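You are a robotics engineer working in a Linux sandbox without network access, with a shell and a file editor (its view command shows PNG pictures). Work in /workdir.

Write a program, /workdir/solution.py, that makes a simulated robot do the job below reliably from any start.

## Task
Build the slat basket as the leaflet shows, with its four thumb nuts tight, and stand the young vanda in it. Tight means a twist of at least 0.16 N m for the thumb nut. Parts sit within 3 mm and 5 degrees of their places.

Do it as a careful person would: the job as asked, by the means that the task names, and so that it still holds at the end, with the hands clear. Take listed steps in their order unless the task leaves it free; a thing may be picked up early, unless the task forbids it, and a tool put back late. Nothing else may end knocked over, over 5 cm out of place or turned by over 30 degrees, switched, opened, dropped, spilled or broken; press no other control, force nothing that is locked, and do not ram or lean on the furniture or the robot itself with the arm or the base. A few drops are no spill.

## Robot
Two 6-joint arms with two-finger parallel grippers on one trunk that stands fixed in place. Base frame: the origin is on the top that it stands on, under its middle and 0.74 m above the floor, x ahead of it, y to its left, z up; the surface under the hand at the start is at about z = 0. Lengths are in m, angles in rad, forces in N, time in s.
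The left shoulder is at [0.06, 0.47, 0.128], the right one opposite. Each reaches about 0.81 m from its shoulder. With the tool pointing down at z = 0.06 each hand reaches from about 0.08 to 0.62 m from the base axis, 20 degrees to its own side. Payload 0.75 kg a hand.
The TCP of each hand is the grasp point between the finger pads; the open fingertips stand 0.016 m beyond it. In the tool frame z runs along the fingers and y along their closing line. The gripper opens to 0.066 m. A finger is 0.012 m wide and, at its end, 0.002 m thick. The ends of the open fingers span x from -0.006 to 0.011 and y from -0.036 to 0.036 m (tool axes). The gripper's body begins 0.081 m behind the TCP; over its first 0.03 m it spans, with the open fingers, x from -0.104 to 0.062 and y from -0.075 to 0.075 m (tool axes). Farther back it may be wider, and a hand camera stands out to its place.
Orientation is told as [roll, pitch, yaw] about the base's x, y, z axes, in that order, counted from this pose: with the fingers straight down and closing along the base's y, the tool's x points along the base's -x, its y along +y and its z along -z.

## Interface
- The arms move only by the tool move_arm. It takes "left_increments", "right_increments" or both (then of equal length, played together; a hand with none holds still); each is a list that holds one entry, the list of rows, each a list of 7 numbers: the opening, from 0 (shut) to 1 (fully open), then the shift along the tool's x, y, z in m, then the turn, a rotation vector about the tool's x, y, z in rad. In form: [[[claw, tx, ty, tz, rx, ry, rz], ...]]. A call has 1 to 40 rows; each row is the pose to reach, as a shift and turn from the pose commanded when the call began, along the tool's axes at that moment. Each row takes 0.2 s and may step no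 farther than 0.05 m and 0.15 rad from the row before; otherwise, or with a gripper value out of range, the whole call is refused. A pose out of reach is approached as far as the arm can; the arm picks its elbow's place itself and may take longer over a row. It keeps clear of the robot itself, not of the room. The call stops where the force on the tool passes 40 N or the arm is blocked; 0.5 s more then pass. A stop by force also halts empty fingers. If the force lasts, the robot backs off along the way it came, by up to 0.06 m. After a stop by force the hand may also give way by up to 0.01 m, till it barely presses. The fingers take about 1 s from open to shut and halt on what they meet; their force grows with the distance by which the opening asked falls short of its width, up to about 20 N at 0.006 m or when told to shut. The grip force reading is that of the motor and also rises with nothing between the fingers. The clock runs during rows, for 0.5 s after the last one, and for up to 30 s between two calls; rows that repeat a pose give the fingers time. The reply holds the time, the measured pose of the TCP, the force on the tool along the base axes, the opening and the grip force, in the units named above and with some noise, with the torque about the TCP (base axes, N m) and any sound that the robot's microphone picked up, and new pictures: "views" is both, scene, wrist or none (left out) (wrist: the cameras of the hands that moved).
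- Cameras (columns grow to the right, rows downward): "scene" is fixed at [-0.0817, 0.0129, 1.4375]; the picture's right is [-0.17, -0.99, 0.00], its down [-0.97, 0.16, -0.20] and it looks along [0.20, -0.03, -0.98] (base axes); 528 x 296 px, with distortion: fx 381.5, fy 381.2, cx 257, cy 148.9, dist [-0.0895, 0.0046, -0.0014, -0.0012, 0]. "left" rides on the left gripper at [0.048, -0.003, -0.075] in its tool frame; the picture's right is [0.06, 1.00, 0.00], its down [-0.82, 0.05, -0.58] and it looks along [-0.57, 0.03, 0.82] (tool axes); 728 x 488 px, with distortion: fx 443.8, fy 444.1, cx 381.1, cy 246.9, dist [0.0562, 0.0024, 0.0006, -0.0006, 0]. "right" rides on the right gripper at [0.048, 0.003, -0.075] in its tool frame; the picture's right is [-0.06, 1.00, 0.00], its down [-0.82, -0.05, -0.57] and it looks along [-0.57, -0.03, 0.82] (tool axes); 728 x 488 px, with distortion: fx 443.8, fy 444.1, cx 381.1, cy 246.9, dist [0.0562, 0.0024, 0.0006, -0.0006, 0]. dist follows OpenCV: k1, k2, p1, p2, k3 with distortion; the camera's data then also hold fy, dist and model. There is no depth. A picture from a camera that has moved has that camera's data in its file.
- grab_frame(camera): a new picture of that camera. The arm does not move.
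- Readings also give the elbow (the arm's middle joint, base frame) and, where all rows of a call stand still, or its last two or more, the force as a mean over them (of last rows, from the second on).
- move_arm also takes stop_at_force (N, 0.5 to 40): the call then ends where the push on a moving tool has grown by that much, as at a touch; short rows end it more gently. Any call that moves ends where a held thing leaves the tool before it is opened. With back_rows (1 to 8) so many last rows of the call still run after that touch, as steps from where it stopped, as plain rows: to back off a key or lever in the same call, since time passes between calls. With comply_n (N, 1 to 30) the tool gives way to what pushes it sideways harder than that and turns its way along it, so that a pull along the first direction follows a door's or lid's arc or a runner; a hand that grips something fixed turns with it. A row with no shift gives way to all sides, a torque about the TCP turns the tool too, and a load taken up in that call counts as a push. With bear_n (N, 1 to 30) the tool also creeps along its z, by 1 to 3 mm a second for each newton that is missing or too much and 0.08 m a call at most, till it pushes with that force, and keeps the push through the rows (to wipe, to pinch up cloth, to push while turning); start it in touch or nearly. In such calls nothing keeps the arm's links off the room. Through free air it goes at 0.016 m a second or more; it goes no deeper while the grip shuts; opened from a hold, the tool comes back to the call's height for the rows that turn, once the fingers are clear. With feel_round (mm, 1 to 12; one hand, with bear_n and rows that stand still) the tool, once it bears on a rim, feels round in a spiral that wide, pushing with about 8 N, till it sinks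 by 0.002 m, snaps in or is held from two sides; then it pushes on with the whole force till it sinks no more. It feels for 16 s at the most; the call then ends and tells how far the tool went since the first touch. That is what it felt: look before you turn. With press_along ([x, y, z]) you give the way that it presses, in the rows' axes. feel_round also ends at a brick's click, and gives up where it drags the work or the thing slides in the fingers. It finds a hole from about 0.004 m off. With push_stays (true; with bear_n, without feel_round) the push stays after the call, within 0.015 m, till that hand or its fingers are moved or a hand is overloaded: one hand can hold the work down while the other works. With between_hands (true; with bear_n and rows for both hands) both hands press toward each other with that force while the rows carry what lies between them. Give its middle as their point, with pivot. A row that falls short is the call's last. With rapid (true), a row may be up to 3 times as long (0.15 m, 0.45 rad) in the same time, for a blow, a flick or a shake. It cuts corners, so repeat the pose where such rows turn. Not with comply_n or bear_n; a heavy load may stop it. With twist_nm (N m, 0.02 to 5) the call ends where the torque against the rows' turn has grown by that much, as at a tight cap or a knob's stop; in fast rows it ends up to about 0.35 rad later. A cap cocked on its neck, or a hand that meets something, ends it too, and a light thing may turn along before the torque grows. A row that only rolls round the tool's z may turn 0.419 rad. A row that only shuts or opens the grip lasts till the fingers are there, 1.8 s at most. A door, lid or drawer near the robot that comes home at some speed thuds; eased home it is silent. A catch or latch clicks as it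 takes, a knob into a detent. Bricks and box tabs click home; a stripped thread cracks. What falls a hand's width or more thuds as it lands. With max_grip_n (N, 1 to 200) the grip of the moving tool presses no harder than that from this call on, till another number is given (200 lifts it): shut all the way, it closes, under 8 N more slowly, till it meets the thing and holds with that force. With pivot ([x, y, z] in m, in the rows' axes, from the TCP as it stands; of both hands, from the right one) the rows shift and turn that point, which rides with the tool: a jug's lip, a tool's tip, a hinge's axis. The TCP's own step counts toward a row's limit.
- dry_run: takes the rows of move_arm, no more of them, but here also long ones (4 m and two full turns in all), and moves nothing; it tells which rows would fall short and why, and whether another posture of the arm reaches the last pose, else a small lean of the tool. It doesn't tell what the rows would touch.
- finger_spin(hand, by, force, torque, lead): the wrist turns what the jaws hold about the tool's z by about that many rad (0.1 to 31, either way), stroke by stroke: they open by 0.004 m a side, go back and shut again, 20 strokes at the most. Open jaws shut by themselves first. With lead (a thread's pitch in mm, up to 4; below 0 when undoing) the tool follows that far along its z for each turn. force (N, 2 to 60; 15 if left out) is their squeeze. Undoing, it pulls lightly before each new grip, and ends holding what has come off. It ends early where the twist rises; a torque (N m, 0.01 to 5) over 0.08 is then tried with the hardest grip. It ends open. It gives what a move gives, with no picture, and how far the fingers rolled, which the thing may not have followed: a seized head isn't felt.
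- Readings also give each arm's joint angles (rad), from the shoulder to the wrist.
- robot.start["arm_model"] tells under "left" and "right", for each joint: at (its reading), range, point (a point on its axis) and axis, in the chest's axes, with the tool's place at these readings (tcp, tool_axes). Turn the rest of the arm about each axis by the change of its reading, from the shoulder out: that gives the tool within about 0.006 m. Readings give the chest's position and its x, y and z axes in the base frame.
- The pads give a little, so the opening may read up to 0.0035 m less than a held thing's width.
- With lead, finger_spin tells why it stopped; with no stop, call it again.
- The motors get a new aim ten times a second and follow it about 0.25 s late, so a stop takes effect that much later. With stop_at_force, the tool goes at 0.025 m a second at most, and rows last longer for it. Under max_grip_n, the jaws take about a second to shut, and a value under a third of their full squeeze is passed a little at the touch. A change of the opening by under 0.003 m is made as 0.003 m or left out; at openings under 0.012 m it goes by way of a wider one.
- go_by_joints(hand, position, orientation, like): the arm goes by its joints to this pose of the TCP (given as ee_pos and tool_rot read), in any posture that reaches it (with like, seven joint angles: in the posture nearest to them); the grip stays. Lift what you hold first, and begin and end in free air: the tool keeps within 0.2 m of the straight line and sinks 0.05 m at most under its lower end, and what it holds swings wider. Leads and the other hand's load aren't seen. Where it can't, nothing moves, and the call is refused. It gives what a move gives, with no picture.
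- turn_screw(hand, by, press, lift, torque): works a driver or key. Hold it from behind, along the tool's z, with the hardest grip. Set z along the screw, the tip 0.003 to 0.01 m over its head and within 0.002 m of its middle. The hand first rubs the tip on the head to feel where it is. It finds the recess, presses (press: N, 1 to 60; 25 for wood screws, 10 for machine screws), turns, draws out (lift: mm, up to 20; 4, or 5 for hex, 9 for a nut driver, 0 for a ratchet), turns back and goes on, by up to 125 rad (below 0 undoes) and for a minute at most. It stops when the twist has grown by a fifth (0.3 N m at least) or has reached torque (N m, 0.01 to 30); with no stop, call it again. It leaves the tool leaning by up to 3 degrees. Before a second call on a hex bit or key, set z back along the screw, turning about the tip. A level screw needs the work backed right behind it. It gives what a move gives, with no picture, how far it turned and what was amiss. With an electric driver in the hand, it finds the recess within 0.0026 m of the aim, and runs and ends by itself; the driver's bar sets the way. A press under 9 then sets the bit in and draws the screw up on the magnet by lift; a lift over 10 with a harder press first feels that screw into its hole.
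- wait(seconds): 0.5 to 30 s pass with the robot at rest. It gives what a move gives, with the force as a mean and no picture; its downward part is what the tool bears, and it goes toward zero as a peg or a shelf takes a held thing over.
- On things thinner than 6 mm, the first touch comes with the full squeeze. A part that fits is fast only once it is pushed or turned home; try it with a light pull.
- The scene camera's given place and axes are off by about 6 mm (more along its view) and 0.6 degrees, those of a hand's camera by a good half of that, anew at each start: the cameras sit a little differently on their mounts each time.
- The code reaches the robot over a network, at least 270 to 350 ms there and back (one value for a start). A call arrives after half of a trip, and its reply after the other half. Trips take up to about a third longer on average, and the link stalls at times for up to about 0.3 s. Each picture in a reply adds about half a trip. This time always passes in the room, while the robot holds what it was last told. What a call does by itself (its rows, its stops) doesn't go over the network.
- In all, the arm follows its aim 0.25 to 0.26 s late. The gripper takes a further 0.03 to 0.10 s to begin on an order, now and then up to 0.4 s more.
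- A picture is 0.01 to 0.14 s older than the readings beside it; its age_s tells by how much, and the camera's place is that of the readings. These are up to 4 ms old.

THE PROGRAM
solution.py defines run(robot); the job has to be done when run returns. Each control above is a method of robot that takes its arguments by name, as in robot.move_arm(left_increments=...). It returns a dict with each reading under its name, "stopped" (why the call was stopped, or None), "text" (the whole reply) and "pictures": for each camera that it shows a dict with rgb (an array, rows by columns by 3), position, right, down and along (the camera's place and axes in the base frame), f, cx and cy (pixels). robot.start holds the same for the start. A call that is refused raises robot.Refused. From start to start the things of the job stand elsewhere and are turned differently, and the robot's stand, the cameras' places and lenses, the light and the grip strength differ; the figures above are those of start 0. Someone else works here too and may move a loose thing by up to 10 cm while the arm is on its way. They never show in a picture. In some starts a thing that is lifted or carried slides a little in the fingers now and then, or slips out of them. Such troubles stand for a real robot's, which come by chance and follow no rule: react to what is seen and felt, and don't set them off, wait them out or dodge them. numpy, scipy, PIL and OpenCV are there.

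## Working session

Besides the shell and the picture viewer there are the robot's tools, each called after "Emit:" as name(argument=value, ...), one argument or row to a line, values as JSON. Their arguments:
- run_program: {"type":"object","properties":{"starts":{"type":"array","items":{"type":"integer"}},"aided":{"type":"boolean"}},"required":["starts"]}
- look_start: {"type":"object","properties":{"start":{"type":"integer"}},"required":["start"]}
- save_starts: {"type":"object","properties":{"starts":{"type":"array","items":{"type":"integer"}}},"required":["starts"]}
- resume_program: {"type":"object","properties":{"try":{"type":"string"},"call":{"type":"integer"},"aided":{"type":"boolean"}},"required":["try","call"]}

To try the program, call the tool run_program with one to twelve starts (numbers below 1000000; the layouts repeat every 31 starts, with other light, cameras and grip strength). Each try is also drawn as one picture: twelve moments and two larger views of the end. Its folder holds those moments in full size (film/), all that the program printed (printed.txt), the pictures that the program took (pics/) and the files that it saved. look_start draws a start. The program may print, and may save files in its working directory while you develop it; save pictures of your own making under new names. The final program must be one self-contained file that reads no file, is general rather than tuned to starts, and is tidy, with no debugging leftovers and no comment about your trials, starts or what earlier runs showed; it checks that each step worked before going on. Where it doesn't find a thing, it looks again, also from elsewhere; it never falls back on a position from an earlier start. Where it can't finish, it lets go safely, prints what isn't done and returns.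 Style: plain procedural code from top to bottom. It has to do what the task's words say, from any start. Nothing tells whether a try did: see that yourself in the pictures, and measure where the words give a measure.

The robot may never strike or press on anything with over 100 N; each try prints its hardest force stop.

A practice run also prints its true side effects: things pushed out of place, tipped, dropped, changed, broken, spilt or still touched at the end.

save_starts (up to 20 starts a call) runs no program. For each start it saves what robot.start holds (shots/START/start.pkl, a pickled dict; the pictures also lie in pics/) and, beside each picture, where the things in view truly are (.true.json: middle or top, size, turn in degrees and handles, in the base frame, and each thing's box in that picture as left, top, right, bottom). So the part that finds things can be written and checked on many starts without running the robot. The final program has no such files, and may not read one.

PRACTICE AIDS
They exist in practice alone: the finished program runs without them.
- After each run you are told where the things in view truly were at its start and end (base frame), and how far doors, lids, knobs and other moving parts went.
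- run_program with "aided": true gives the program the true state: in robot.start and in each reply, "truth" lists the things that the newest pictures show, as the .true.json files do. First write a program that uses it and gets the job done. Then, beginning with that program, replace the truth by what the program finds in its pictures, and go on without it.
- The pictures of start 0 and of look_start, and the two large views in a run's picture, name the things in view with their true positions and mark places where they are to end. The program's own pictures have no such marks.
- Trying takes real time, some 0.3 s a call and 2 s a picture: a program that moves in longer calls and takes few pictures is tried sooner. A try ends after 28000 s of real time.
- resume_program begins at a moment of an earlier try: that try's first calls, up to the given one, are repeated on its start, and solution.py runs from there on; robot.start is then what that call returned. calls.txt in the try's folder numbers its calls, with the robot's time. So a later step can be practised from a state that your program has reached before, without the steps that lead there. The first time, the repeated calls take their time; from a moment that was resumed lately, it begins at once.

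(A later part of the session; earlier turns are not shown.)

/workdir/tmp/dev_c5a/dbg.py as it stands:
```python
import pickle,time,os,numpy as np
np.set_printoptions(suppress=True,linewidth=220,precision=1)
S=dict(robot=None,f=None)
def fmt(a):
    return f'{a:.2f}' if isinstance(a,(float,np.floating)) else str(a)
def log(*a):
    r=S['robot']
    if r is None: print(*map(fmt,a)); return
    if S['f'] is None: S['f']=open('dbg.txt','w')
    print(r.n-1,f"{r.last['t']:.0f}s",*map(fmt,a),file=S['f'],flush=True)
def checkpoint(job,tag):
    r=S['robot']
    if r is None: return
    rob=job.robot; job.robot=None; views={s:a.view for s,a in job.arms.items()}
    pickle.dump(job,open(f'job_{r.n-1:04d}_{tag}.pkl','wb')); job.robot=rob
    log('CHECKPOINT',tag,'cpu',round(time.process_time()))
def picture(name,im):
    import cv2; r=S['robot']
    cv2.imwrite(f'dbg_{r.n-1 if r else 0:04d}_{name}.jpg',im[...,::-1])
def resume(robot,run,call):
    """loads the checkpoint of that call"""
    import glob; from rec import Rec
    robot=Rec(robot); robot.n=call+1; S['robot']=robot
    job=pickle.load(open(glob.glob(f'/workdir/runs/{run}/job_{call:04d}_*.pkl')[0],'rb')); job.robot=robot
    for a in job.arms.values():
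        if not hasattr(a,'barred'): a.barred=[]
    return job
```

```bash
cd /workdir; cat solution.py; wc -l dev/*.py; ls runs | tail -20
```

```text
import sys,traceback; sys.path.insert(0,'/workdir/dev')
import dbg,exp
def run(robot):
    try: exp.run(robot)
    except Exception:
        dbg.log(traceback.format_exc()); print('EXC',traceback.format_exc()[-200:])
    31 dev/dbg.py
     6 dev/ds.py
    89 dev/edge.py
    30 dev/ex.py
    22 dev/exp.py
    26 dev/geo.py
    22 dev/kin.py
     9 dev/ls.py
   168 dev/m_edge.py
   169 dev/m_est.py
   270 dev/m_find.py
    71 dev/m_job.py
   117 dev/m_kin.py
   198 dev/m_look.py
   143 dev/m_move.py
   218 dev/m_nut.py
   275 dev/m_part.py
   143 dev/m_plan.py
   137 dev/m_rods.py
    57 dev/m_shape.py
    16 dev/rec.py
    17 dev/sheet.py
    15 dev/tu.py
  2249 total
007_start7
007_start8
007_start9
008_start0
009_start0
010_start0
011_start0
011_start13
011_start2
011_start3
011_start5
011_start7
012_start7
013_start7
014_start7
015_start7
016_start7
017_start7
018_start7
019_start7
```

```bash
cd /workdir; cat dev/m_kin.py dev/m_edge.py dev/m_shape.py
```

```text
import cv2
import numpy as np
from types import SimpleNamespace as Record
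from scipy.linalg import block_diag
from scipy.spatial.transform import Rotation
from dbg import log, checkpoint, picture  #D

SIDES = ('left', 'right')
SHOULDER = {'left': np.array([.06, .47, .128]), 'right': np.array([.06, -.47, .128])}
UPPER_ARM, ELBOW_LEAD, FOREARM, HAND = np.hypot(.0596, .3), np.arctan2(.0596, .3), .3, .1997
JOINT_LOW = np.array([-2.9, -1.6, .22, -2.0, .3, -2.95])
JOINT_HIGH = np.array([2.9, 1.17, 3.0, 2.0, 2.11, 2.95])
DOWN = np.diag([-1., 1., -1., 1.])
FINGERTIP, FULL_OPEN = .016, .066


# ---------------------------------------------------------------- poses

def turn(axis, angle):
    """Homogeneous rotation about x (0), y (1) or z (2); angle may be an array."""
    angle = np.asarray(angle, float)
    i, j = (axis + 1) % 3, (axis + 2) % 3
    T = np.zeros(angle.shape + (4, 4))
    T[..., axis, axis] = T[..., 3, 3] = 1
    T[..., i, i] = T[..., j, j] = np.cos(angle)
    T[..., j, i] = np.sin(angle)
    T[..., i, j] = -np.sin(angle)
    return T


def shift(x=0., y=0., z=0.):
    x, y, z = np.broadcast_arrays(x, y, z)
    T = np.zeros(x.shape + (4, 4)) + np.eye(4)
    T[..., :3, 3] = np.stack([x, y, z], -1)
    return T


def flat_pose(x, y, yaw, z=0.):
    return shift(x, y, z) @ turn(2, yaw)


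def twist_pose(v):
    T = shift(*v[:3])
    T[:3, :3] = cv2.Rodrigues(np.array(v[3:6], float))[0]
    return T


def pose_twist(T):
    return np.r_[T[:3, 3], Rotation.from_matrix(T[:3, :3]).as_rotvec()]


def inverse(T):
    return np.linalg.inv(T)


def carry(T, points):
    return np.asarray(points) @ np.swapaxes(T[..., :3, :3], -1, -2) + T[..., None, :3, 3]


def yaw_of(T):
    return np.arctan2(T[..., 1, 0], T[..., 0, 0])


def both_ways(T):
    return T @ turn(2, [0, np.pi])


def wrap(angle, period=2 * np.pi):
    return (angle + period / 2) % period - period / 2


def norm(v):
    return np.linalg.norm(v, axis=-1)


# ---------------------------------------------------------------- arm geometry

def arm_frames(side, q):
    """Frames at the shoulder, the elbow, the wrist and the TCP."""
    q = np.asarray(q)
    shoulder = shift(*SHOULDER[side]) @ turn(2, q[..., 0]) @ turn(1, q[..., 1])
    elbow = shoulder @ shift(.0596, 0, .3) @ turn(1, q[..., 2])
    wrist = elbow @ shift(z=FOREARM) @ turn(2, q[..., 3]) @ turn(1, q[..., 4])
    return shoulder, elbow, wrist, wrist @ turn(2, q[..., 5]) @ shift(z=HAND)


def forward(side, q):
    return arm_frames(side, q)[3]


def solve_joints(side, T):
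    """Elbow-up joint angles for TCP poses; nan where the arm is too short."""
    w = T[..., :3, 3] - HAND * T[..., :3, 2] - SHOULDER[side]
    reach, q1 = norm(w), np.arctan2(w[..., 1], w[..., 0])
    cosine = (reach ** 2 - UPPER_ARM ** 2 - FOREARM ** 2) / (2 * UPPER_ARM * FOREARM)
    bend = np.where(np.abs(cosine) < 1, np.arccos(np.clip(cosine, -1, 1)), np.nan)
    upper = np.arctan2(norm(w[..., :2]), w[..., 2]) - np.arctan2(FOREARM * np.sin(bend), UPPER_ARM + FOREARM * np.cos(bend))
    R = turn(1, -upper - bend) @ turn(2, -q1) @ T
    return np.stack([q1, upper - ELBOW_LEAD, bend + ELBOW_LEAD, np.arctan2(R[..., 1, 2], R[..., 0, 2]),
                     np.arctan2(norm(R[..., :2, 2]), R[..., 2, 2]), np.arctan2(R[..., 2, 1], -R[..., 2, 0])], -1)


def joint_room(q):
    """How far the joints are from the limits that the program keeps; the elbow is kept bent."""
    low = JOINT_LOW + [0, 0, ELBOW_LEAD, 0, 0, 0]
    return np.nan_to_num(np.minimum(q - low, JOINT_HIGH - q).min(-1), nan=-1.)


def read_pose(reply, side):
    T = shift(*reply[side + '_ee_pos'])
    T[:3, :3] = Rotation.from_euler('xyz', reply[side + '_tool_rot']).as_matrix()
    return T @ DOWN


def hand_pose(x, y, z, yaw, lean=0., sway=0.):
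    """Fingers down, the camera looking towards yaw; lean tips the fingers that way."""
    return flat_pose(x, y, yaw, z) @ turn(1, -np.asarray(lean)) @ turn(0, sway) @ DOWN
from m_kin import *

# ---------------------------------------------------------------- shapes for edge fitting
# A shape is rows of edge samples (point, tangent, the two face normals, a rod's signed radius)
# and the boxes (middle, half size) that hide what lies behind them.


def edge_rows(points, tangents, first=(0, 0, 0), second=(0, 0, 0), radius=0.):
    return np.hstack([np.broadcast_to(np.asarray(a, float), (len(points), 3)) for a in (points, tangents, first, second)]
                     + [np.full((len(points), 1), radius)])


def line_rows(a, b, *rest, step=.0025, **more):
    a, b = np.array(a, float), np.array(b, float)
    count = max(2, int(norm(b - a) / step))
    return edge_rows(a + (np.arange(count)[:, None] + .5) / count * (b - a), (b - a) / norm(b - a), *rest, **more)


def box_shape(middle, half):
    rows, axes = [], np.eye(3)
    for a in range(3):
        b, c = (a + 1) % 3, (a + 2) % 3
        for i, j in ((1, 1), (1, -1), (-1, 1), (-1, -1)) * (half[a] > .002):
            corner, along = middle + i * half[b] * axes[b] + j * half[c] * axes[c], (half[a] - .001) * axes[a]
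            rows.append(line_rows(corner - along, corner + along, i * axes[b], j * axes[c], step=.003 if half[a] > .02 else .002))
    return np.vstack(rows), np.array([[*middle, *half]])


def rod_shape(a, b, radius):
    return np.vstack([line_rows(a, b, radius=r) for r in (radius, -radius)]), np.zeros((0, 6))


def ring_shape(middle, radius, count, face=1, wall=0):
    angle = np.arange(count) * 2 * np.pi / count
    out = np.c_[np.cos(angle), np.sin(angle), 0 * angle]
    return edge_rows(middle + radius * out, np.cross([0, 0, 1], out), (0, 0, face), wall * out), np.zeros((0, 6))


def joined(shapes):
    return tuple(np.vstack(part) for part in zip(*shapes))


def placed(shape, T):
    """The shape moved by T, whose turn is a multiple of a right angle."""
    rows, boxes = shape
    R = T[:3, :3]
    return (np.hstack([carry(T, rows[:, :3]), (rows[:, 3:12].reshape(-1, 3) @ R.T).reshape(-1, 9), rows[:, 12:]]),
            np.hstack([carry(T, boxes[:, :3]), np.abs(boxes[:, 3:] @ R.T)]))


# ---------------------------------------------------------------- pictures

def project(view, points):
    """Pixels of points given in the camera's frame."""
    xy = points[..., :2] / np.maximum(points[..., 2:], 1e-4)
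    x, y = np.moveaxis(np.clip(xy, -3, 3), -1, 0)
    k1, k2, p1, p2, k3 = view.dist
    r = x * x + y * y
    gain = 1 + r * (k1 + r * (k2 + r * k3))
    return np.stack([x * gain + 2 * p1 * x * y + p2 * (r + 2 * x * x), y * gain + p1 * (r + 2 * y * y) + 2 * p2 * x * y], -1) * view.focal + view.centre


def pixel_rays(view, pixels):
    xy = (np.asarray(pixels, float) - view.centre) / view.focal
    ray = np.concatenate([xy, np.ones(xy.shape[:-1] + (1,))], -1)
    for _ in range(5):
        ray[..., :2] += xy - (project(view, ray) - view.centre) / view.focal
    return ray


def on_plane(camera, rays, z):
    way = rays @ camera[:3, :3].T
    return camera[:3, 3] + way * ((z - camera[2, 3]) / np.minimum(way[..., 2:], -1e-3))


def sample(image, pixels):
    grid = np.ascontiguousarray(pixels, np.float32).reshape(-1, pixels.shape[-2], 2)
    out = cv2.remap(image, grid, None, cv2.INTER_LINEAR, borderMode=cv2.BORDER_REPLICATE)
    return out.reshape(pixels.shape[:-1] + image.shape[2:])


def in_sight(view, pixels, margin=4):
    height, width = view.masked.shape
    u, v = np.moveaxis(pixels, -1, 0)
    inside = (u > margin) & (u < width - 1 - margin) & (v > margin) & (v < height - 1 - margin)
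    return inside & ~view.masked[np.clip(v, 0, height - 1).astype(int), np.clip(u, 0, width - 1).astype(int)]


def behind_boxes(boxes, eye, points):
    way = eye - points
    way = np.where(np.abs(way) < 1e-9, 1e-9, way)[:, None]
    middle, half = boxes[:, :3] - points[:, None], np.abs(boxes[:, 3:] - .0003) / np.abs(way)
    enter, leave = (middle / way - half).max(-1), (middle / way + half).min(-1)
    return ((enter < leave) & (leave > 0) & (enter < 1)).any(1)


def visible_edges(view, shape, T, screens=()):
    """Points, pixels and picture normals of the edges in view; T and the screens' poses are in the camera's frame."""
    rows, boxes = shape
    eye = inverse(T)[:3, 3]
    sight = eye - rows[:, :3]
    aside = np.cross(rows[:, 3:6], sight)
    points = rows[:, :3] + rows[:, 12:] * aside / norm(aside)[:, None]
    facing = np.maximum((rows[:, 6:9] * sight).sum(1), (rows[:, 9:12] * sight).sum(1))
    seen = carry(T, points)
    pixels = project(view, seen)
    keep = ((facing > 0) | ~rows[:, 6:12].any(1)) & (seen[:, 2] > .02) & in_sight(view, pixels) & (norm(aside) > .2 * norm(sight))
    for other, pose in [(boxes, T), *screens]:
        back = inverse(pose)
        keep[keep] = ~behind_boxes(other, back[:3, 3], carry(back, seen[keep]))
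    tangent = project(view, carry(T, points[keep] + 1e-4 * rows[keep, 3:6])) - pixels[keep]
    return points[keep], pixels[keep], tangent[:, ::-1] * [-1, 1] / (norm(tangent)[:, None] + 1e-12)


def edge_peaks(view, pixels, normals, reach):
    """Offsets along the normals and weights of the four strongest edges near each pixel."""
    line = pixels[:, None] + np.arange(-reach - 2, reach + 3)[:, None] * normals[:, None]
    profile = sum(sample(view.lab, line + k * normals[:, None, ::-1] * [-1, 1]) for k in (-1.5, 0, 1.5)) / 3
    slope = norm(profile[:, 2:] - profile[:, :-2]) / 2
    a, b, c = slope[:, :-2], slope[:, 1:-1], slope[:, 2:]
    offset = np.arange(-reach, reach + 1) + np.clip(.5 * (a - c) / (a - 2 * b + c - 1e-9), -.5, .5)
    strength = np.where((b >= a) & (b > c) & in_sight(view, line[:, 2:-2], 2), b, 0)
    best = np.argsort(-strength, 1)[:, :4]
    return np.take_along_axis(offset, best, 1), np.clip((np.take_along_axis(strength, best, 1) - .9) / 5, 0, 1)


def edge_motion(view, T, points, normals):
    """Pixels that each edge moves along its normal for a twist of the body."""
    seen = carry(T, points)
    push = normals * view.focal / seen[:, 2:]
    push = np.c_[push, -(push * seen[:, :2]).sum(1) / seen[:, 2]] @ T[:3, :3]
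    return np.c_[push, np.cross(points, push)]


def fit_edges(view, shape, start, spread, screens=(), reach=10):
    """Fits a shape's pose in the camera's frame to the picture's edges, from start with the covariance spread."""
    T, stiffness = start, np.linalg.inv(spread)
    for width in ([reach] if reach > 12 else []) + [min(reach, 8), 4, 3]:
        points, pixels, normals = visible_edges(view, shape, T, screens)
        if len(points) < 12:
            return None
        offset, strength = edge_peaks(view, pixels, normals, width)
        target = (pixels * normals).sum(1)[:, None] + offset
        for blur in np.geomspace(max(.5 * width, 1.), max(.2 * width, .8), 5) if width > 3 else (.8, .7, .7):
            miss = target - (project(view, carry(T, points)) * normals).sum(1)[:, None]
            weight = strength * np.exp(-.5 * (miss / blur) ** 2)
            weight /= weight.sum(1, keepdims=True) + .12
            J = edge_motion(view, T, points, normals) / max(blur, 1.)
            information, pull = J.T @ (J * weight.sum(1)[:, None]), J.T @ (weight * miss).sum(1) / max(blur, 1.)
            step = np.linalg.solve(information + stiffness, pull - stiffness @ pose_twist(inverse(start) @ T))
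            T = T @ twist_pose(step)
    cover = np.linalg.inv(information + np.diag([1e3] * 3 + [10] * 3))
    matched = ((np.abs(miss) < 1.1) & (strength > .08)).any(1)
    return Record(T=T, count=len(points), support=matched.mean(), matched=matched, points=points,
                  offset=cover @ (pull - information @ step), cover=cover, spread=np.linalg.inv(information + stiffness))


def plain_view(picture):
    lab = cv2.cvtColor(picture['rgb'].astype(np.float32) / 255, cv2.COLOR_RGB2Lab)
    return Record(rgb=picture['rgb'], lab=cv2.GaussianBlur(lab * np.float32([1, 1.3, 1.3]), (0, 0), .7),
                  focal=np.array([picture['f'], picture.get('fy', picture['f'])]), centre=np.array([picture['cx'], picture['cy']]),
                  dist=picture.get('dist', [0] * 5), masked=np.zeros(lab.shape[:2], bool))


def given_camera(picture):
    T = shift(*picture['position'])
    T[:3, :3] = Rotation.from_matrix(np.array([picture['right'], picture['down'], picture['along']]).T).as_matrix()
    return T
from m_edge import *

# ---------------------------------------------------------------- the kit

PITCH = .06            # half the distance between two rods
SLAT_TALL, STRAP_TALL, NUT_TALL, ROD_TOP, FLOOR_TOP = .014, .0025, .012, .111, .028
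HOOP = np.array([[-28, 0, 2.5], [-18.2, 0, 50], [-11.5, 0, 57.5], [11.5, 0, 57.5], [18.2, 0, 50], [28, 0, 2.5]]) / 1000
CORNERS = np.array([[-1, -1], [-1, 1], [1, -1], [1, 1]]) * PITCH

SLAT = (joined([box_shape((0, 0, .0073), (.075, .008, .0067))]
               + [ring_shape((x, 0, z), r, 16) for x in (-PITCH, PITCH) for z, r in ((.0127, .003), (SLAT_TALL, .0043))])[0],
        np.array([[0, 0, .0066, .075, .008, .0062]]))
STRAP = joined([box_shape((0, 0, .0015), (.075, .008, .001))] + [ring_shape((x, 0, .0024), .0032, 16) for x in (-PITCH, PITCH)]
               + [rod_shape(HOOP[k], HOOP[k + 1], .0018) for k in (0, 2, 4)] + [(np.zeros((0, 13)), np.array([[0, 0, .056, .017, .0018, .003]]))])
NUT = joined([ring_shape((0, 0, NUT_TALL), .0113, 48), ring_shape((0, 0, NUT_TALL), .0025, 16)])
BASE = joined([box_shape((0, y, .0073), (.07475, .00787, .0065)) for y in (-PITCH, PITCH)]
              + [box_shape((x, 0, .021), (.00787, .07475, .0064)) for x in (-.029, 0, .029)]
              + [part for x, y in CORNERS for part in (rod_shape((x, y, .016), (x, y, .095), .00218), rod_shape((x, y, .097), (x, y, .11), .00236),
                                                       ring_shape((x, y, ROD_TOP), .00145, 8))])
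LEAVES = np.array([[78, 5, 139, 108, 149], [-70, -9, 147, 115, 156], [62, -5, 154, 122, 159], [-54, 1, 163, 128, 168],     # tip, then the
                   [45, 4, 168, 135, 170], [-36, 0, 181, 142, 180], [27, 2, 187, 148, 184], [-19, 1, 196, 152, 189]]) / 1000  # heights of foot and bend
STEM = np.linspace([0, 0, .06], [0, 0, .11], 20)
VANDA = np.vstack([STEM] + [(1 - t) ** 2 * np.array([0, 0, foot]) + 2 * t * (1 - t) * np.array([.4 * x, .4 * y, bend]) + t * t * np.array([x, y, z])
                            for x, y, z, foot, bend in LEAVES for t in np.linspace(.35, .95, 7)])
VANDA_BOXES = np.array([[0, 0, .025, .028, .028, .028], [0, 0, .09, .008, .008, .04], [0, 0, .16, .07, .016, .035]])
SHAPES = {'pale': SLAT, 'dark': SLAT, 'strap': STRAP, 'nut': NUT, 'base': BASE}

# ---------------------------------------------------------------- the hand as its camera sees it

MOUNT = {'left': twist_pose([.04784, -.00279, -.07441, -.4904, -.462, 1.4594]),
         'right': twist_pose([.04786, .00298, -.07361, -.4693, -.4985, 1.5744])}
FINGER_OUTLINE = {-1: np.array([[17.46, 22.26, -30], [8.65, -.03, 16.75], [-1.38, -.35, 15.81], [-18.28, 4.42, -30]]) / 1000,
                  1: np.array([[17.16, 23.29, -30], [8.41, .46, 17.13], [-1.47, 0, 15.84], [-18.48, 4.83, -30]]) / 1000}
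KNUCKLE = np.array([[30.5, 3, -50], [30.5, 32, -50], [-25, 32, -50], [-25, 5, -50]]) / 1000


def on_finger(points, sign, width):
    return (points + [0, width / 2, 0]) * [1, sign, 1]


def finger_shape(width):
    rows = []
    for sign, outline in FINGER_OUTLINE.items():
        points = on_finger(outline, sign, width)
        rows += [line_rows(a + .08 * (b - a), b - .08 * (b - a), step=.001) for a, b in zip(points, points[1:])]
    return np.vstack(rows), np.zeros((0, 6))


def finger_mask(view, mount, width):
    mask = np.zeros(view.masked.shape, np.uint8)
    for sign, outline in FINGER_OUTLINE.items():
        wedge = np.vstack([outline, outline[[0, 3]] + .4 * (outline[[0, 3]] - outline[[1, 2]])])
        for corners in (wedge, KNUCKLE):
            points = np.vstack([np.linspace(a, b, 8) for a, b in zip(corners, np.roll(corners, 1, 0))])
            pixels = project(view, carry(inverse(mount), on_finger(points, sign, width)))
            cv2.fillConvexPoly(mask, cv2.convexHull(pixels.round().astype(np.int32)), 1)
    return cv2.dilate(mask, np.ones((9, 9), np.uint8)) > 0
```

```bash
cd /workdir; cat dev/m_est.py dev/m_plan.py
```

```text
from m_shape import *

# ---------------------------------------------------------------- what is known: the arms' errors and the things' places
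# One Gaussian holds, for each arm, six joint offsets, four flex gains and the camera's mount, then x, y and yaw of each thing.

ARM_SPREAD = np.array([.02, .02, .02, .03, .04, .04] + [.02, .02, .05, .05] + [.002, .002, .004, .005, .005, .005])
ARM_SLOT = {'left': slice(0, 16), 'right': slice(16, 32)}
SLOTS = 48
PICTURE_SPREAD = np.diag(np.array([.0003] * 3 + [.0012] * 3) ** 2)
FIT_SPREAD = np.diag(np.array([.00015] * 3 + [.01, .003, .001]) ** 2)


def new_belief():
    return np.zeros(32 + 3 * SLOTS), np.diag(np.r_[ARM_SPREAD, ARM_SPREAD, np.ones(3 * SLOTS)] ** 2)


def gravity_loads(side, q):
    """Rough gravity torques on the second to the fifth joint."""
    shoulder, elbow, wrist, tcp = arm_frames(side, q)
    masses = [elbow[..., :3, 3], wrist[..., :3, 3], (wrist[..., :3, 3] + tcp[..., :3, 3]) / 2]
    joints = [(shoulder, 1, masses), (elbow, 1, masses[1:]), (elbow @ shift(z=FOREARM), 2, masses[2:]), (wrist, 1, masses[2:])]
    return np.stack([sum((np.cross(m - T[..., :3, 3], [0, 0, -1]) * T[..., :3, axis]).sum(-1) for m in loads) / len(loads) for T, axis, loads in joints], -1)


def joint_errors(side, q, errors):
    flex = gravity_loads(side, q) * errors[..., 6:10]
    return errors[..., :6] + np.concatenate([0 * flex[..., :1], flex, 0 * flex[..., :1]], -1)


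def true_pose(job, side, q):
    return forward(side, q + joint_errors(side, q, job.mean[ARM_SLOT[side]]))


def joints_for(job, side, T):
    """The joint readings at which the TCP truly has the pose T."""
    q = solve_joints(side, T)
    return q - joint_errors(side, q, job.mean[ARM_SLOT[side]])


def camera_mount(side, errors):
    return MOUNT[side] @ twist_pose(errors[10:])


def camera_pose(view, errors):
    return forward(view.side, view.q + joint_errors(view.side, view.q, errors)) @ camera_mount(view.side, errors)


def camera_of(job, view):
    return view.camera if view.side == 'scene' else camera_pose(view, job.mean[ARM_SLOT[view.side]])


def adjoint(T):
    A = np.zeros((6, 6))
    A[:3, :3] = A[3:, 3:] = T[:3, :3]
    A[:3, 3:] = np.cross(T[:3, 3], T[:3, :3].T).T
    return A


def camera_motion(job, view):
    """The camera's pose and its twist, in its own frame, for a change of each entry of the belief."""
    errors = job.mean[ARM_SLOT[view.side]]
    camera = camera_pose(view, errors)
    J = np.zeros((6, len(job.mean)))
    J[:, ARM_SLOT[view.side]] = np.array([pose_twist(inverse(camera) @ camera_pose(view, errors + d)) for d in np.eye(16) * 1e-6]).T * 1e6
    return camera, J


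def pose_of(job, thing):
    return flat_pose(*job.mean[thing.slot]) @ thing.lie


def put_thing(job, thing, T, spread=.02):
    """Forgets where the thing was and takes it to be near T; only a stray keeps the height and the tilt of T."""
    job.mean[thing.slot] = T[0, 3], T[1, 3], yaw_of(T)
    job.cover[thing.slot, :] = job.cover[:, thing.slot] = 0
    job.cover[thing.slot, thing.slot] = np.diag([spread, spread, 10 * spread]) ** 2
    thing.lie = inverse(flat_pose(*job.mean[thing.slot])) @ T if thing.stray else np.eye(4)


def add_thing(job, kind, T, stray=False):
    taken = [thing.slot.start for thing in job.things]
    first = next(k for k in range(32, len(job.mean), 3) if k not in taken)
    job.things.append(Record(kind=kind, slot=slice(first, first + 3), stray=stray, seen=0, missed=0, tries=0))
    job.things[-1].name, job.names = job.names, job.names + 1  #D
    put_thing(job, job.things[-1], T)
    return job.things[-1]


def among(thing, things):
    return any(thing is other for other in things)


def drop_thing(job, thing):
    job.last_place[thing.kind] = pose_of(job, thing)[:2, 3]
    job.things = [other for other in job.things if other is not thing]


def expected(job, camera, motion, thing):
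    """The thing's pose in the camera's frame, how it depends on the belief and on the picture's own error, and its covariance."""
    B = pose_of(job, thing)
    T = inverse(camera) @ B
    A = adjoint(inverse(T))
    J = -A @ motion
    J[:2, thing.slot.start:thing.slot.start + 2] = B[:2, :2].T
    J[5, thing.slot.start + 2] = 1
    return T, J, A, J @ job.cover @ J.T + A @ PICTURE_SPREAD @ A.T + FIT_SPREAD


def absorb(job, J, miss, noise):
    PJ = job.cover @ J.T
    gain = np.linalg.solve(J @ PJ + noise, PJ.T).T
    job.mean += gain @ miss
    job.cover -= gain @ PJ.T
    job.cover = (job.cover + job.cover.T) / 2


def surprise(fit, T, spread):
    miss = fit.offset - pose_twist(inverse(fit.T) @ T)
    return miss, miss @ np.linalg.solve(spread + fit.cover, miss)


def learn(job, view, sightings):
    """Updates the belief from the things fitted in one picture; a thing far from where it was expected has been moved."""
    camera, motion = camera_motion(job, view)
    rows = []
    for thing, fit in sightings:
        for _ in range(2):
            T, J, A, spread = expected(job, camera, motion, thing)
            miss, size = surprise(fit, T, spread)
            if size < 30:
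                rows.append((J, miss, A, fit.cover + FIT_SPREAD))
                break
            put_thing(job, thing, camera @ fit.T)
        thing.seen, thing.missed = thing.seen + 1, 0
    if rows:
        J, miss, A, noise = zip(*rows)
        absorb(job, np.vstack(J), np.concatenate(miss), block_diag(*noise) + np.vstack(A) @ PICTURE_SPREAD @ np.vstack(A).T)


def learn_mount(job, view):
    """The fingers' outline tells how the camera sits on the hand."""
    slot = np.arange(len(job.mean))[ARM_SLOT[view.side]][10:]
    mount = MOUNT[view.side] @ twist_pose(job.mean[slot])
    A = adjoint(mount)
    bare = Record(**{**vars(view), 'masked': np.zeros_like(view.masked)})
    fit = fit_edges(bare, finger_shape(view.width), inverse(mount), A @ np.diag(ARM_SPREAD[10:] ** 2) @ A.T, reach=36)
    if fit and fit.support > .8:
        J = np.zeros((6, len(job.mean)))
        J[:, slot] = -A
        absorb(job, J, surprise(fit, inverse(mount), np.eye(6))[0], 2 * fit.cover + np.diag([.0003] * 3 + [.006] * 3) ** 2)
        return True
    return False


def hand_view(job, reply, side):
    view = plain_view(reply['pictures'][side])
    view.side, view.q, view.width = side, solve_joints(side, read_pose(reply, side)), reply[side + '_grip_width']
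    hide_fingers(job, view)
    return view


def hide_fingers(job, view):
    view.masked = finger_mask(view, camera_mount(view.side, job.mean[ARM_SLOT[view.side]]), view.width)


def scene_view(picture):
    view = plain_view(picture)
    view.side, view.camera = 'scene', given_camera(picture)
    return view
from m_est import *

# ---------------------------------------------------------------- keeping clear: the hand as solids, the room as balls

TRAVEL_GAP, ABOVE_ALL, ROOM_HALF_WIDTH, SHELF_DEPTH = .02, .215, .69, .36
LEAFLET_HALF_WIDTH, LEAFLET_TALL, LEAFLET_LEAN = .213, .32, .42


def frustum(z0, first, z1, second):
    """Outward planes and corners of the solid between two rectangles (x from, x to, y from, y to), z0 > z1."""
    planes = [[0, 0, 1, -z0], [0, 0, -1, z1]]
    for k in range(4):
        slope = (second[k] - first[k]) / (z1 - z0)
        planes.append(np.array([k < 2, k >= 2, -slope, slope * z0 - first[k]]) * (-1, 1)[k % 2] / np.hypot(1, slope))
    return np.array(planes), np.array([[r[i], r[j], z] for z, r in ((z0, first), (z1, second)) for i in (0, 1) for j in (2, 3)])


def block(x0, x1, y0, y1, z0, z1):
    return frustum(z1, (x0, x1, y0, y1), z0, (x0, x1, y0, y1))


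def moved_solid(solid, T):
    return solid[0] @ inverse(T), carry(T, solid[1])


HAND_BODY = [block(-.021, .024, -.078, .078, -.102, -.073), block(.042, .065, -.012, .012, -.095, -.072), block(.02, .045, -.008, .008, -.092, -.08),
             block(-.112, -.035, -.028, .028, -.145, -.096), block(-.038, .038, -.038, .038, -.235, -.09)]
FINGER = [frustum(.0165, (-.003, .01, 0, .003), -.045, (-.027, .031, .002, .029)), block(-.027, .031, .002, .029, -.074, -.045)]
SOLIDS = {'pale': [block(-.075, .075, -.008, .008, 0, SLAT_TALL)], 'nut': [block(-.011, .011, -.011, .011, 0, NUT_TALL)],
          'strap': [block(-.075, .075, -.008, .008, 0, STRAP_TALL), block(-.027, .027, -.002, .002, 0, .061)],
          'vanda': [block(-.027, .027, -.027, .027, 0, .05), block(-.083, .083, -.016, .016, .115, .2)]}
SOLIDS['dark'] = SOLIDS['pale']


def hand_solids(opening, load=None):
    fingers = [moved_solid(part, np.diag([1., sign, 1, 1]) @ shift(y=opening / 2)) for part in FINGER for sign in (-1, 1)]
    return HAND_BODY + fingers + ([moved_solid(part, load.pose) for part in SOLIDS[load.kind]] if load else [])


def chain(a, b, radius, step=None):
    count = int(norm(np.subtract(b, a)) / (step or radius)) + 2
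    return np.c_[np.linspace(a, b, count), np.full(count, radius)]


def moved_balls(balls, T):
    return np.c_[carry(T, balls[:, :3]), balls[:, 3]]


SLAT_BALLS = chain((-.067, 0, .0055), (.067, 0, .0055), .009)
BALLS = {'pale': SLAT_BALLS, 'dark': SLAT_BALLS, 'nut': np.array([[0, 0, .002, .0135]]),
         'strap': np.vstack([chain((-.068, 0, -.005), (.068, 0, -.005), .01)] + [chain(a, b, .0025, .007) for a, b in zip(HOOP, HOOP[1:])]),
         'vanda': np.vstack([[[0, 0, .022, .031]], chain((0, 0, .05), (0, 0, .15), .0075)]
                            + [chain((0, 0, .128), (side * x, 0, z), .012) for x, z in ((.045, .142), (.05, .168), (.032, .185), (.01, .19)) for side in (-1, 1)]
                            + [chain((side * .045, 0, .142), (side * .072, 0, .142), .012) for side in (-1, 1)]),
         'base': np.vstack([moved_balls(SLAT_BALLS, shift(y=y)) for y in (-PITCH, PITCH)]
                           + [moved_balls(SLAT_BALLS, flat_pose(x, 0, np.pi / 2, SLAT_TALL)) for x in (-.029, 0, .029)]
                           + [chain((x, y, .016), (x, y, ROD_TOP - .0025), .0025, .007) for x, y in CORNERS])}
FIXTURES = np.vstack([[[0, 0, .02, .055], [-.005, 0, .07, .042]], chain((-.02, 0, .1), (-.05, 0, .7), .028)]
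                     + [np.array([[0, 0, -.2, .232], [0, 0, .04, .066], [0, 0, .12, .06], [-.1, 0, 0, .06]]) + [*at[:2], 0, 0] for at in SHOULDER.values()])


def leaflet_balls(T):
    edge = LEAFLET_HALF_WIDTH - .018
    rows = [chain((0, -edge, up), (0, edge, up), .02, .022) for up in np.linspace(.005, LEAFLET_TALL - .015, 15)]
    foot = [chain((.03, y, -.01), (.16, y, -.01), .02) for y in (-edge, edge)]
    return moved_balls(np.vstack([moved_balls(np.vstack(rows), turn(1, LEAFLET_LEAN) @ shift(x=.018)), *foot]), T)


def true_frames(job, side, q):
    return arm_frames(side, q + joint_errors(side, q, job.mean[ARM_SLOT[side]]))


def arm_balls(job, arm):
    shoulder, elbow, wrist, tcp = true_frames(job, arm.side, arm.q)
    hand = [chain((0, 0, 0), (0, 0, -.06), .035), chain((0, -.045, -.105), (0, .045, -.105), .04), chain((.04, 0, -.095), (-.075, 0, -.125), .04), chain((0, 0, -.14), (0, 0, -.2), .055)]
    return np.vstack([chain(shoulder[:3, 3], elbow[:3, 3], .055), chain(elbow[:3, 3], wrist[:3, 3], .05), moved_balls(np.vstack(hand), tcp)])


def other_arm(job, arm):
    return job.arms[SIDES[arm.side == 'left']]


def room_balls(job, skip=()):
    """Balls that fill everything standing on the table."""
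    things = [thing for thing in job.things if not among(thing, skip)]
    balls = [FIXTURES, job.leaflet_balls] + [moved_balls(BALLS[thing.kind], pose_of(job, thing)) for thing in things]
    if among(job.base, things):
        balls += [moved_balls(BALLS[kind], pose_of(job, job.base) @ seat) for kind, seat in job.placed]
    return np.vstack(balls)


def gap_to_segment(a, b, balls):
    way, offset = (b - a)[:, None], balls[:, :3] - a[:, None]
    along = np.clip((offset * way).sum(-1) / (way * way).sum(-1), 0, 1)
    return (norm(offset - along[..., None] * way) - balls[:, 3]).min(1, initial=1.)


def clearance(job, side, q, solids, balls, floor=0.):
    """For each row of joints, the least distance of the hand's solids and the arm from the balls, the table and the walls."""
    shoulder, elbow, wrist, tcp = true_frames(job, side, np.atleast_2d(q))
    planes, corners = np.array([solid[0] for solid in solids], np.float32), carry(tcp, np.vstack([solid[1] for solid in solids]))
    low, high = corners.min((0, 1)) - .04, corners.max((0, 1)) + .04
    near = balls[((balls[:, :3] + balls[:, 3:] > low) & (balls[:, :3] - balls[:, 3:] < high)).all(1)]
    local = carry(inverse(tcp), near[:, :3]).astype(np.float32)
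    beyond = [np.maximum(*[local @ planes[:, j, :3].T + planes[:, j, 3] for j in (k, k + 1)]) for k in (0, 2, 4)]
    depth = np.sqrt(sum(np.maximum(b, 0) ** 2 for b in beyond)) + np.minimum(np.max(beyond, 0), 0)
    tall = balls[(balls[:, 2] + balls[:, 3] > .07) & (norm(balls[:, :2] - SHOULDER[side][:2]) > .01)]
    room = carry(inverse(job.room), corners)
    return np.min([(depth - near[:, 3:]).min((1, 2), initial=.04), corners[..., 2].min(1) - floor,
                   ROOM_HALF_WIDTH - np.abs(room[..., 1]).max(1), SHELF_DEPTH - room[..., 0].max(1),
                   gap_to_segment(shoulder[:, :3, 3], elbow[:, :3, 3], tall) - .06, gap_to_segment(elbow[:, :3, 3], wrist[:, :3, 3], tall) - .04], 0)


def dense_path(side, path, step=.012):
    rows = [path[:1]]
    for a, b in zip(path, path[1:]):
        rows.append(np.linspace(a, b, int(np.abs(b - a) @ [.45, .45, .3, .2, .2, .1] / step) + 2)[1:])
    return np.vstack(rows)


def route(job, arm, goal, floor=0.):
    """Joint waypoints to the goal that keep the travel gap, less only near the ends; None where there is no way."""
    solids, start = hand_solids(max(arm.opening, arm.width), arm.load), arm.q
    balls = np.vstack([room_balls(job), arm_balls(job, other_arm(job, arm))])
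    ends = clearance(job, arm.side, np.array([start, goal]), solids, balls, floor) - .0015
    lifts = job.dice.normal([0, -.3, 0, 0, 0, 0], [.15, .25, .3, .1, .1, .2], (330, 2, 6)) * np.linspace(.15, 1.4, 330)[:, None, None]
    lifts[..., 4] -= lifts[..., 1] + lifts[..., 2]
    shares = np.sort(np.clip(job.dice.uniform(-.3, 1.3, (330, 2, 1)), 0, 1), 1)
    vias = start + shares * (goal - start) + lifts
    for via in [vias[0, :0]] + [via[k % 3 == 1:2 - (k % 3 == 2)] for k, via in enumerate(vias) if joint_room(via).min() > .03]:
        path = np.vstack([start, via, goal])
        q = dense_path(arm.side, path)
        run = np.r_[0, np.cumsum(norm(np.diff(forward(arm.side, q)[:, :3, 3], axis=0)))]
        need = np.minimum(TRAVEL_GAP, np.minimum(ends[0] + .15 * run, ends[1] + .15 * (run[-1] - run)))
        if all((clearance(job, arm.side, q[k::4], solids, balls, floor) >= need[k::4]).all() for k in range(min(4, len(q)))):
            return path[1:]
    return None


def blocked_sight(job, eye, points, skip=()):
    """Which points lie behind something tall."""
    balls = room_balls(job, skip)
    return gap_to_segment(np.broadcast_to(eye, points.shape), points, balls[balls[:, 2] + balls[:, 3] > .04]) < .004
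```

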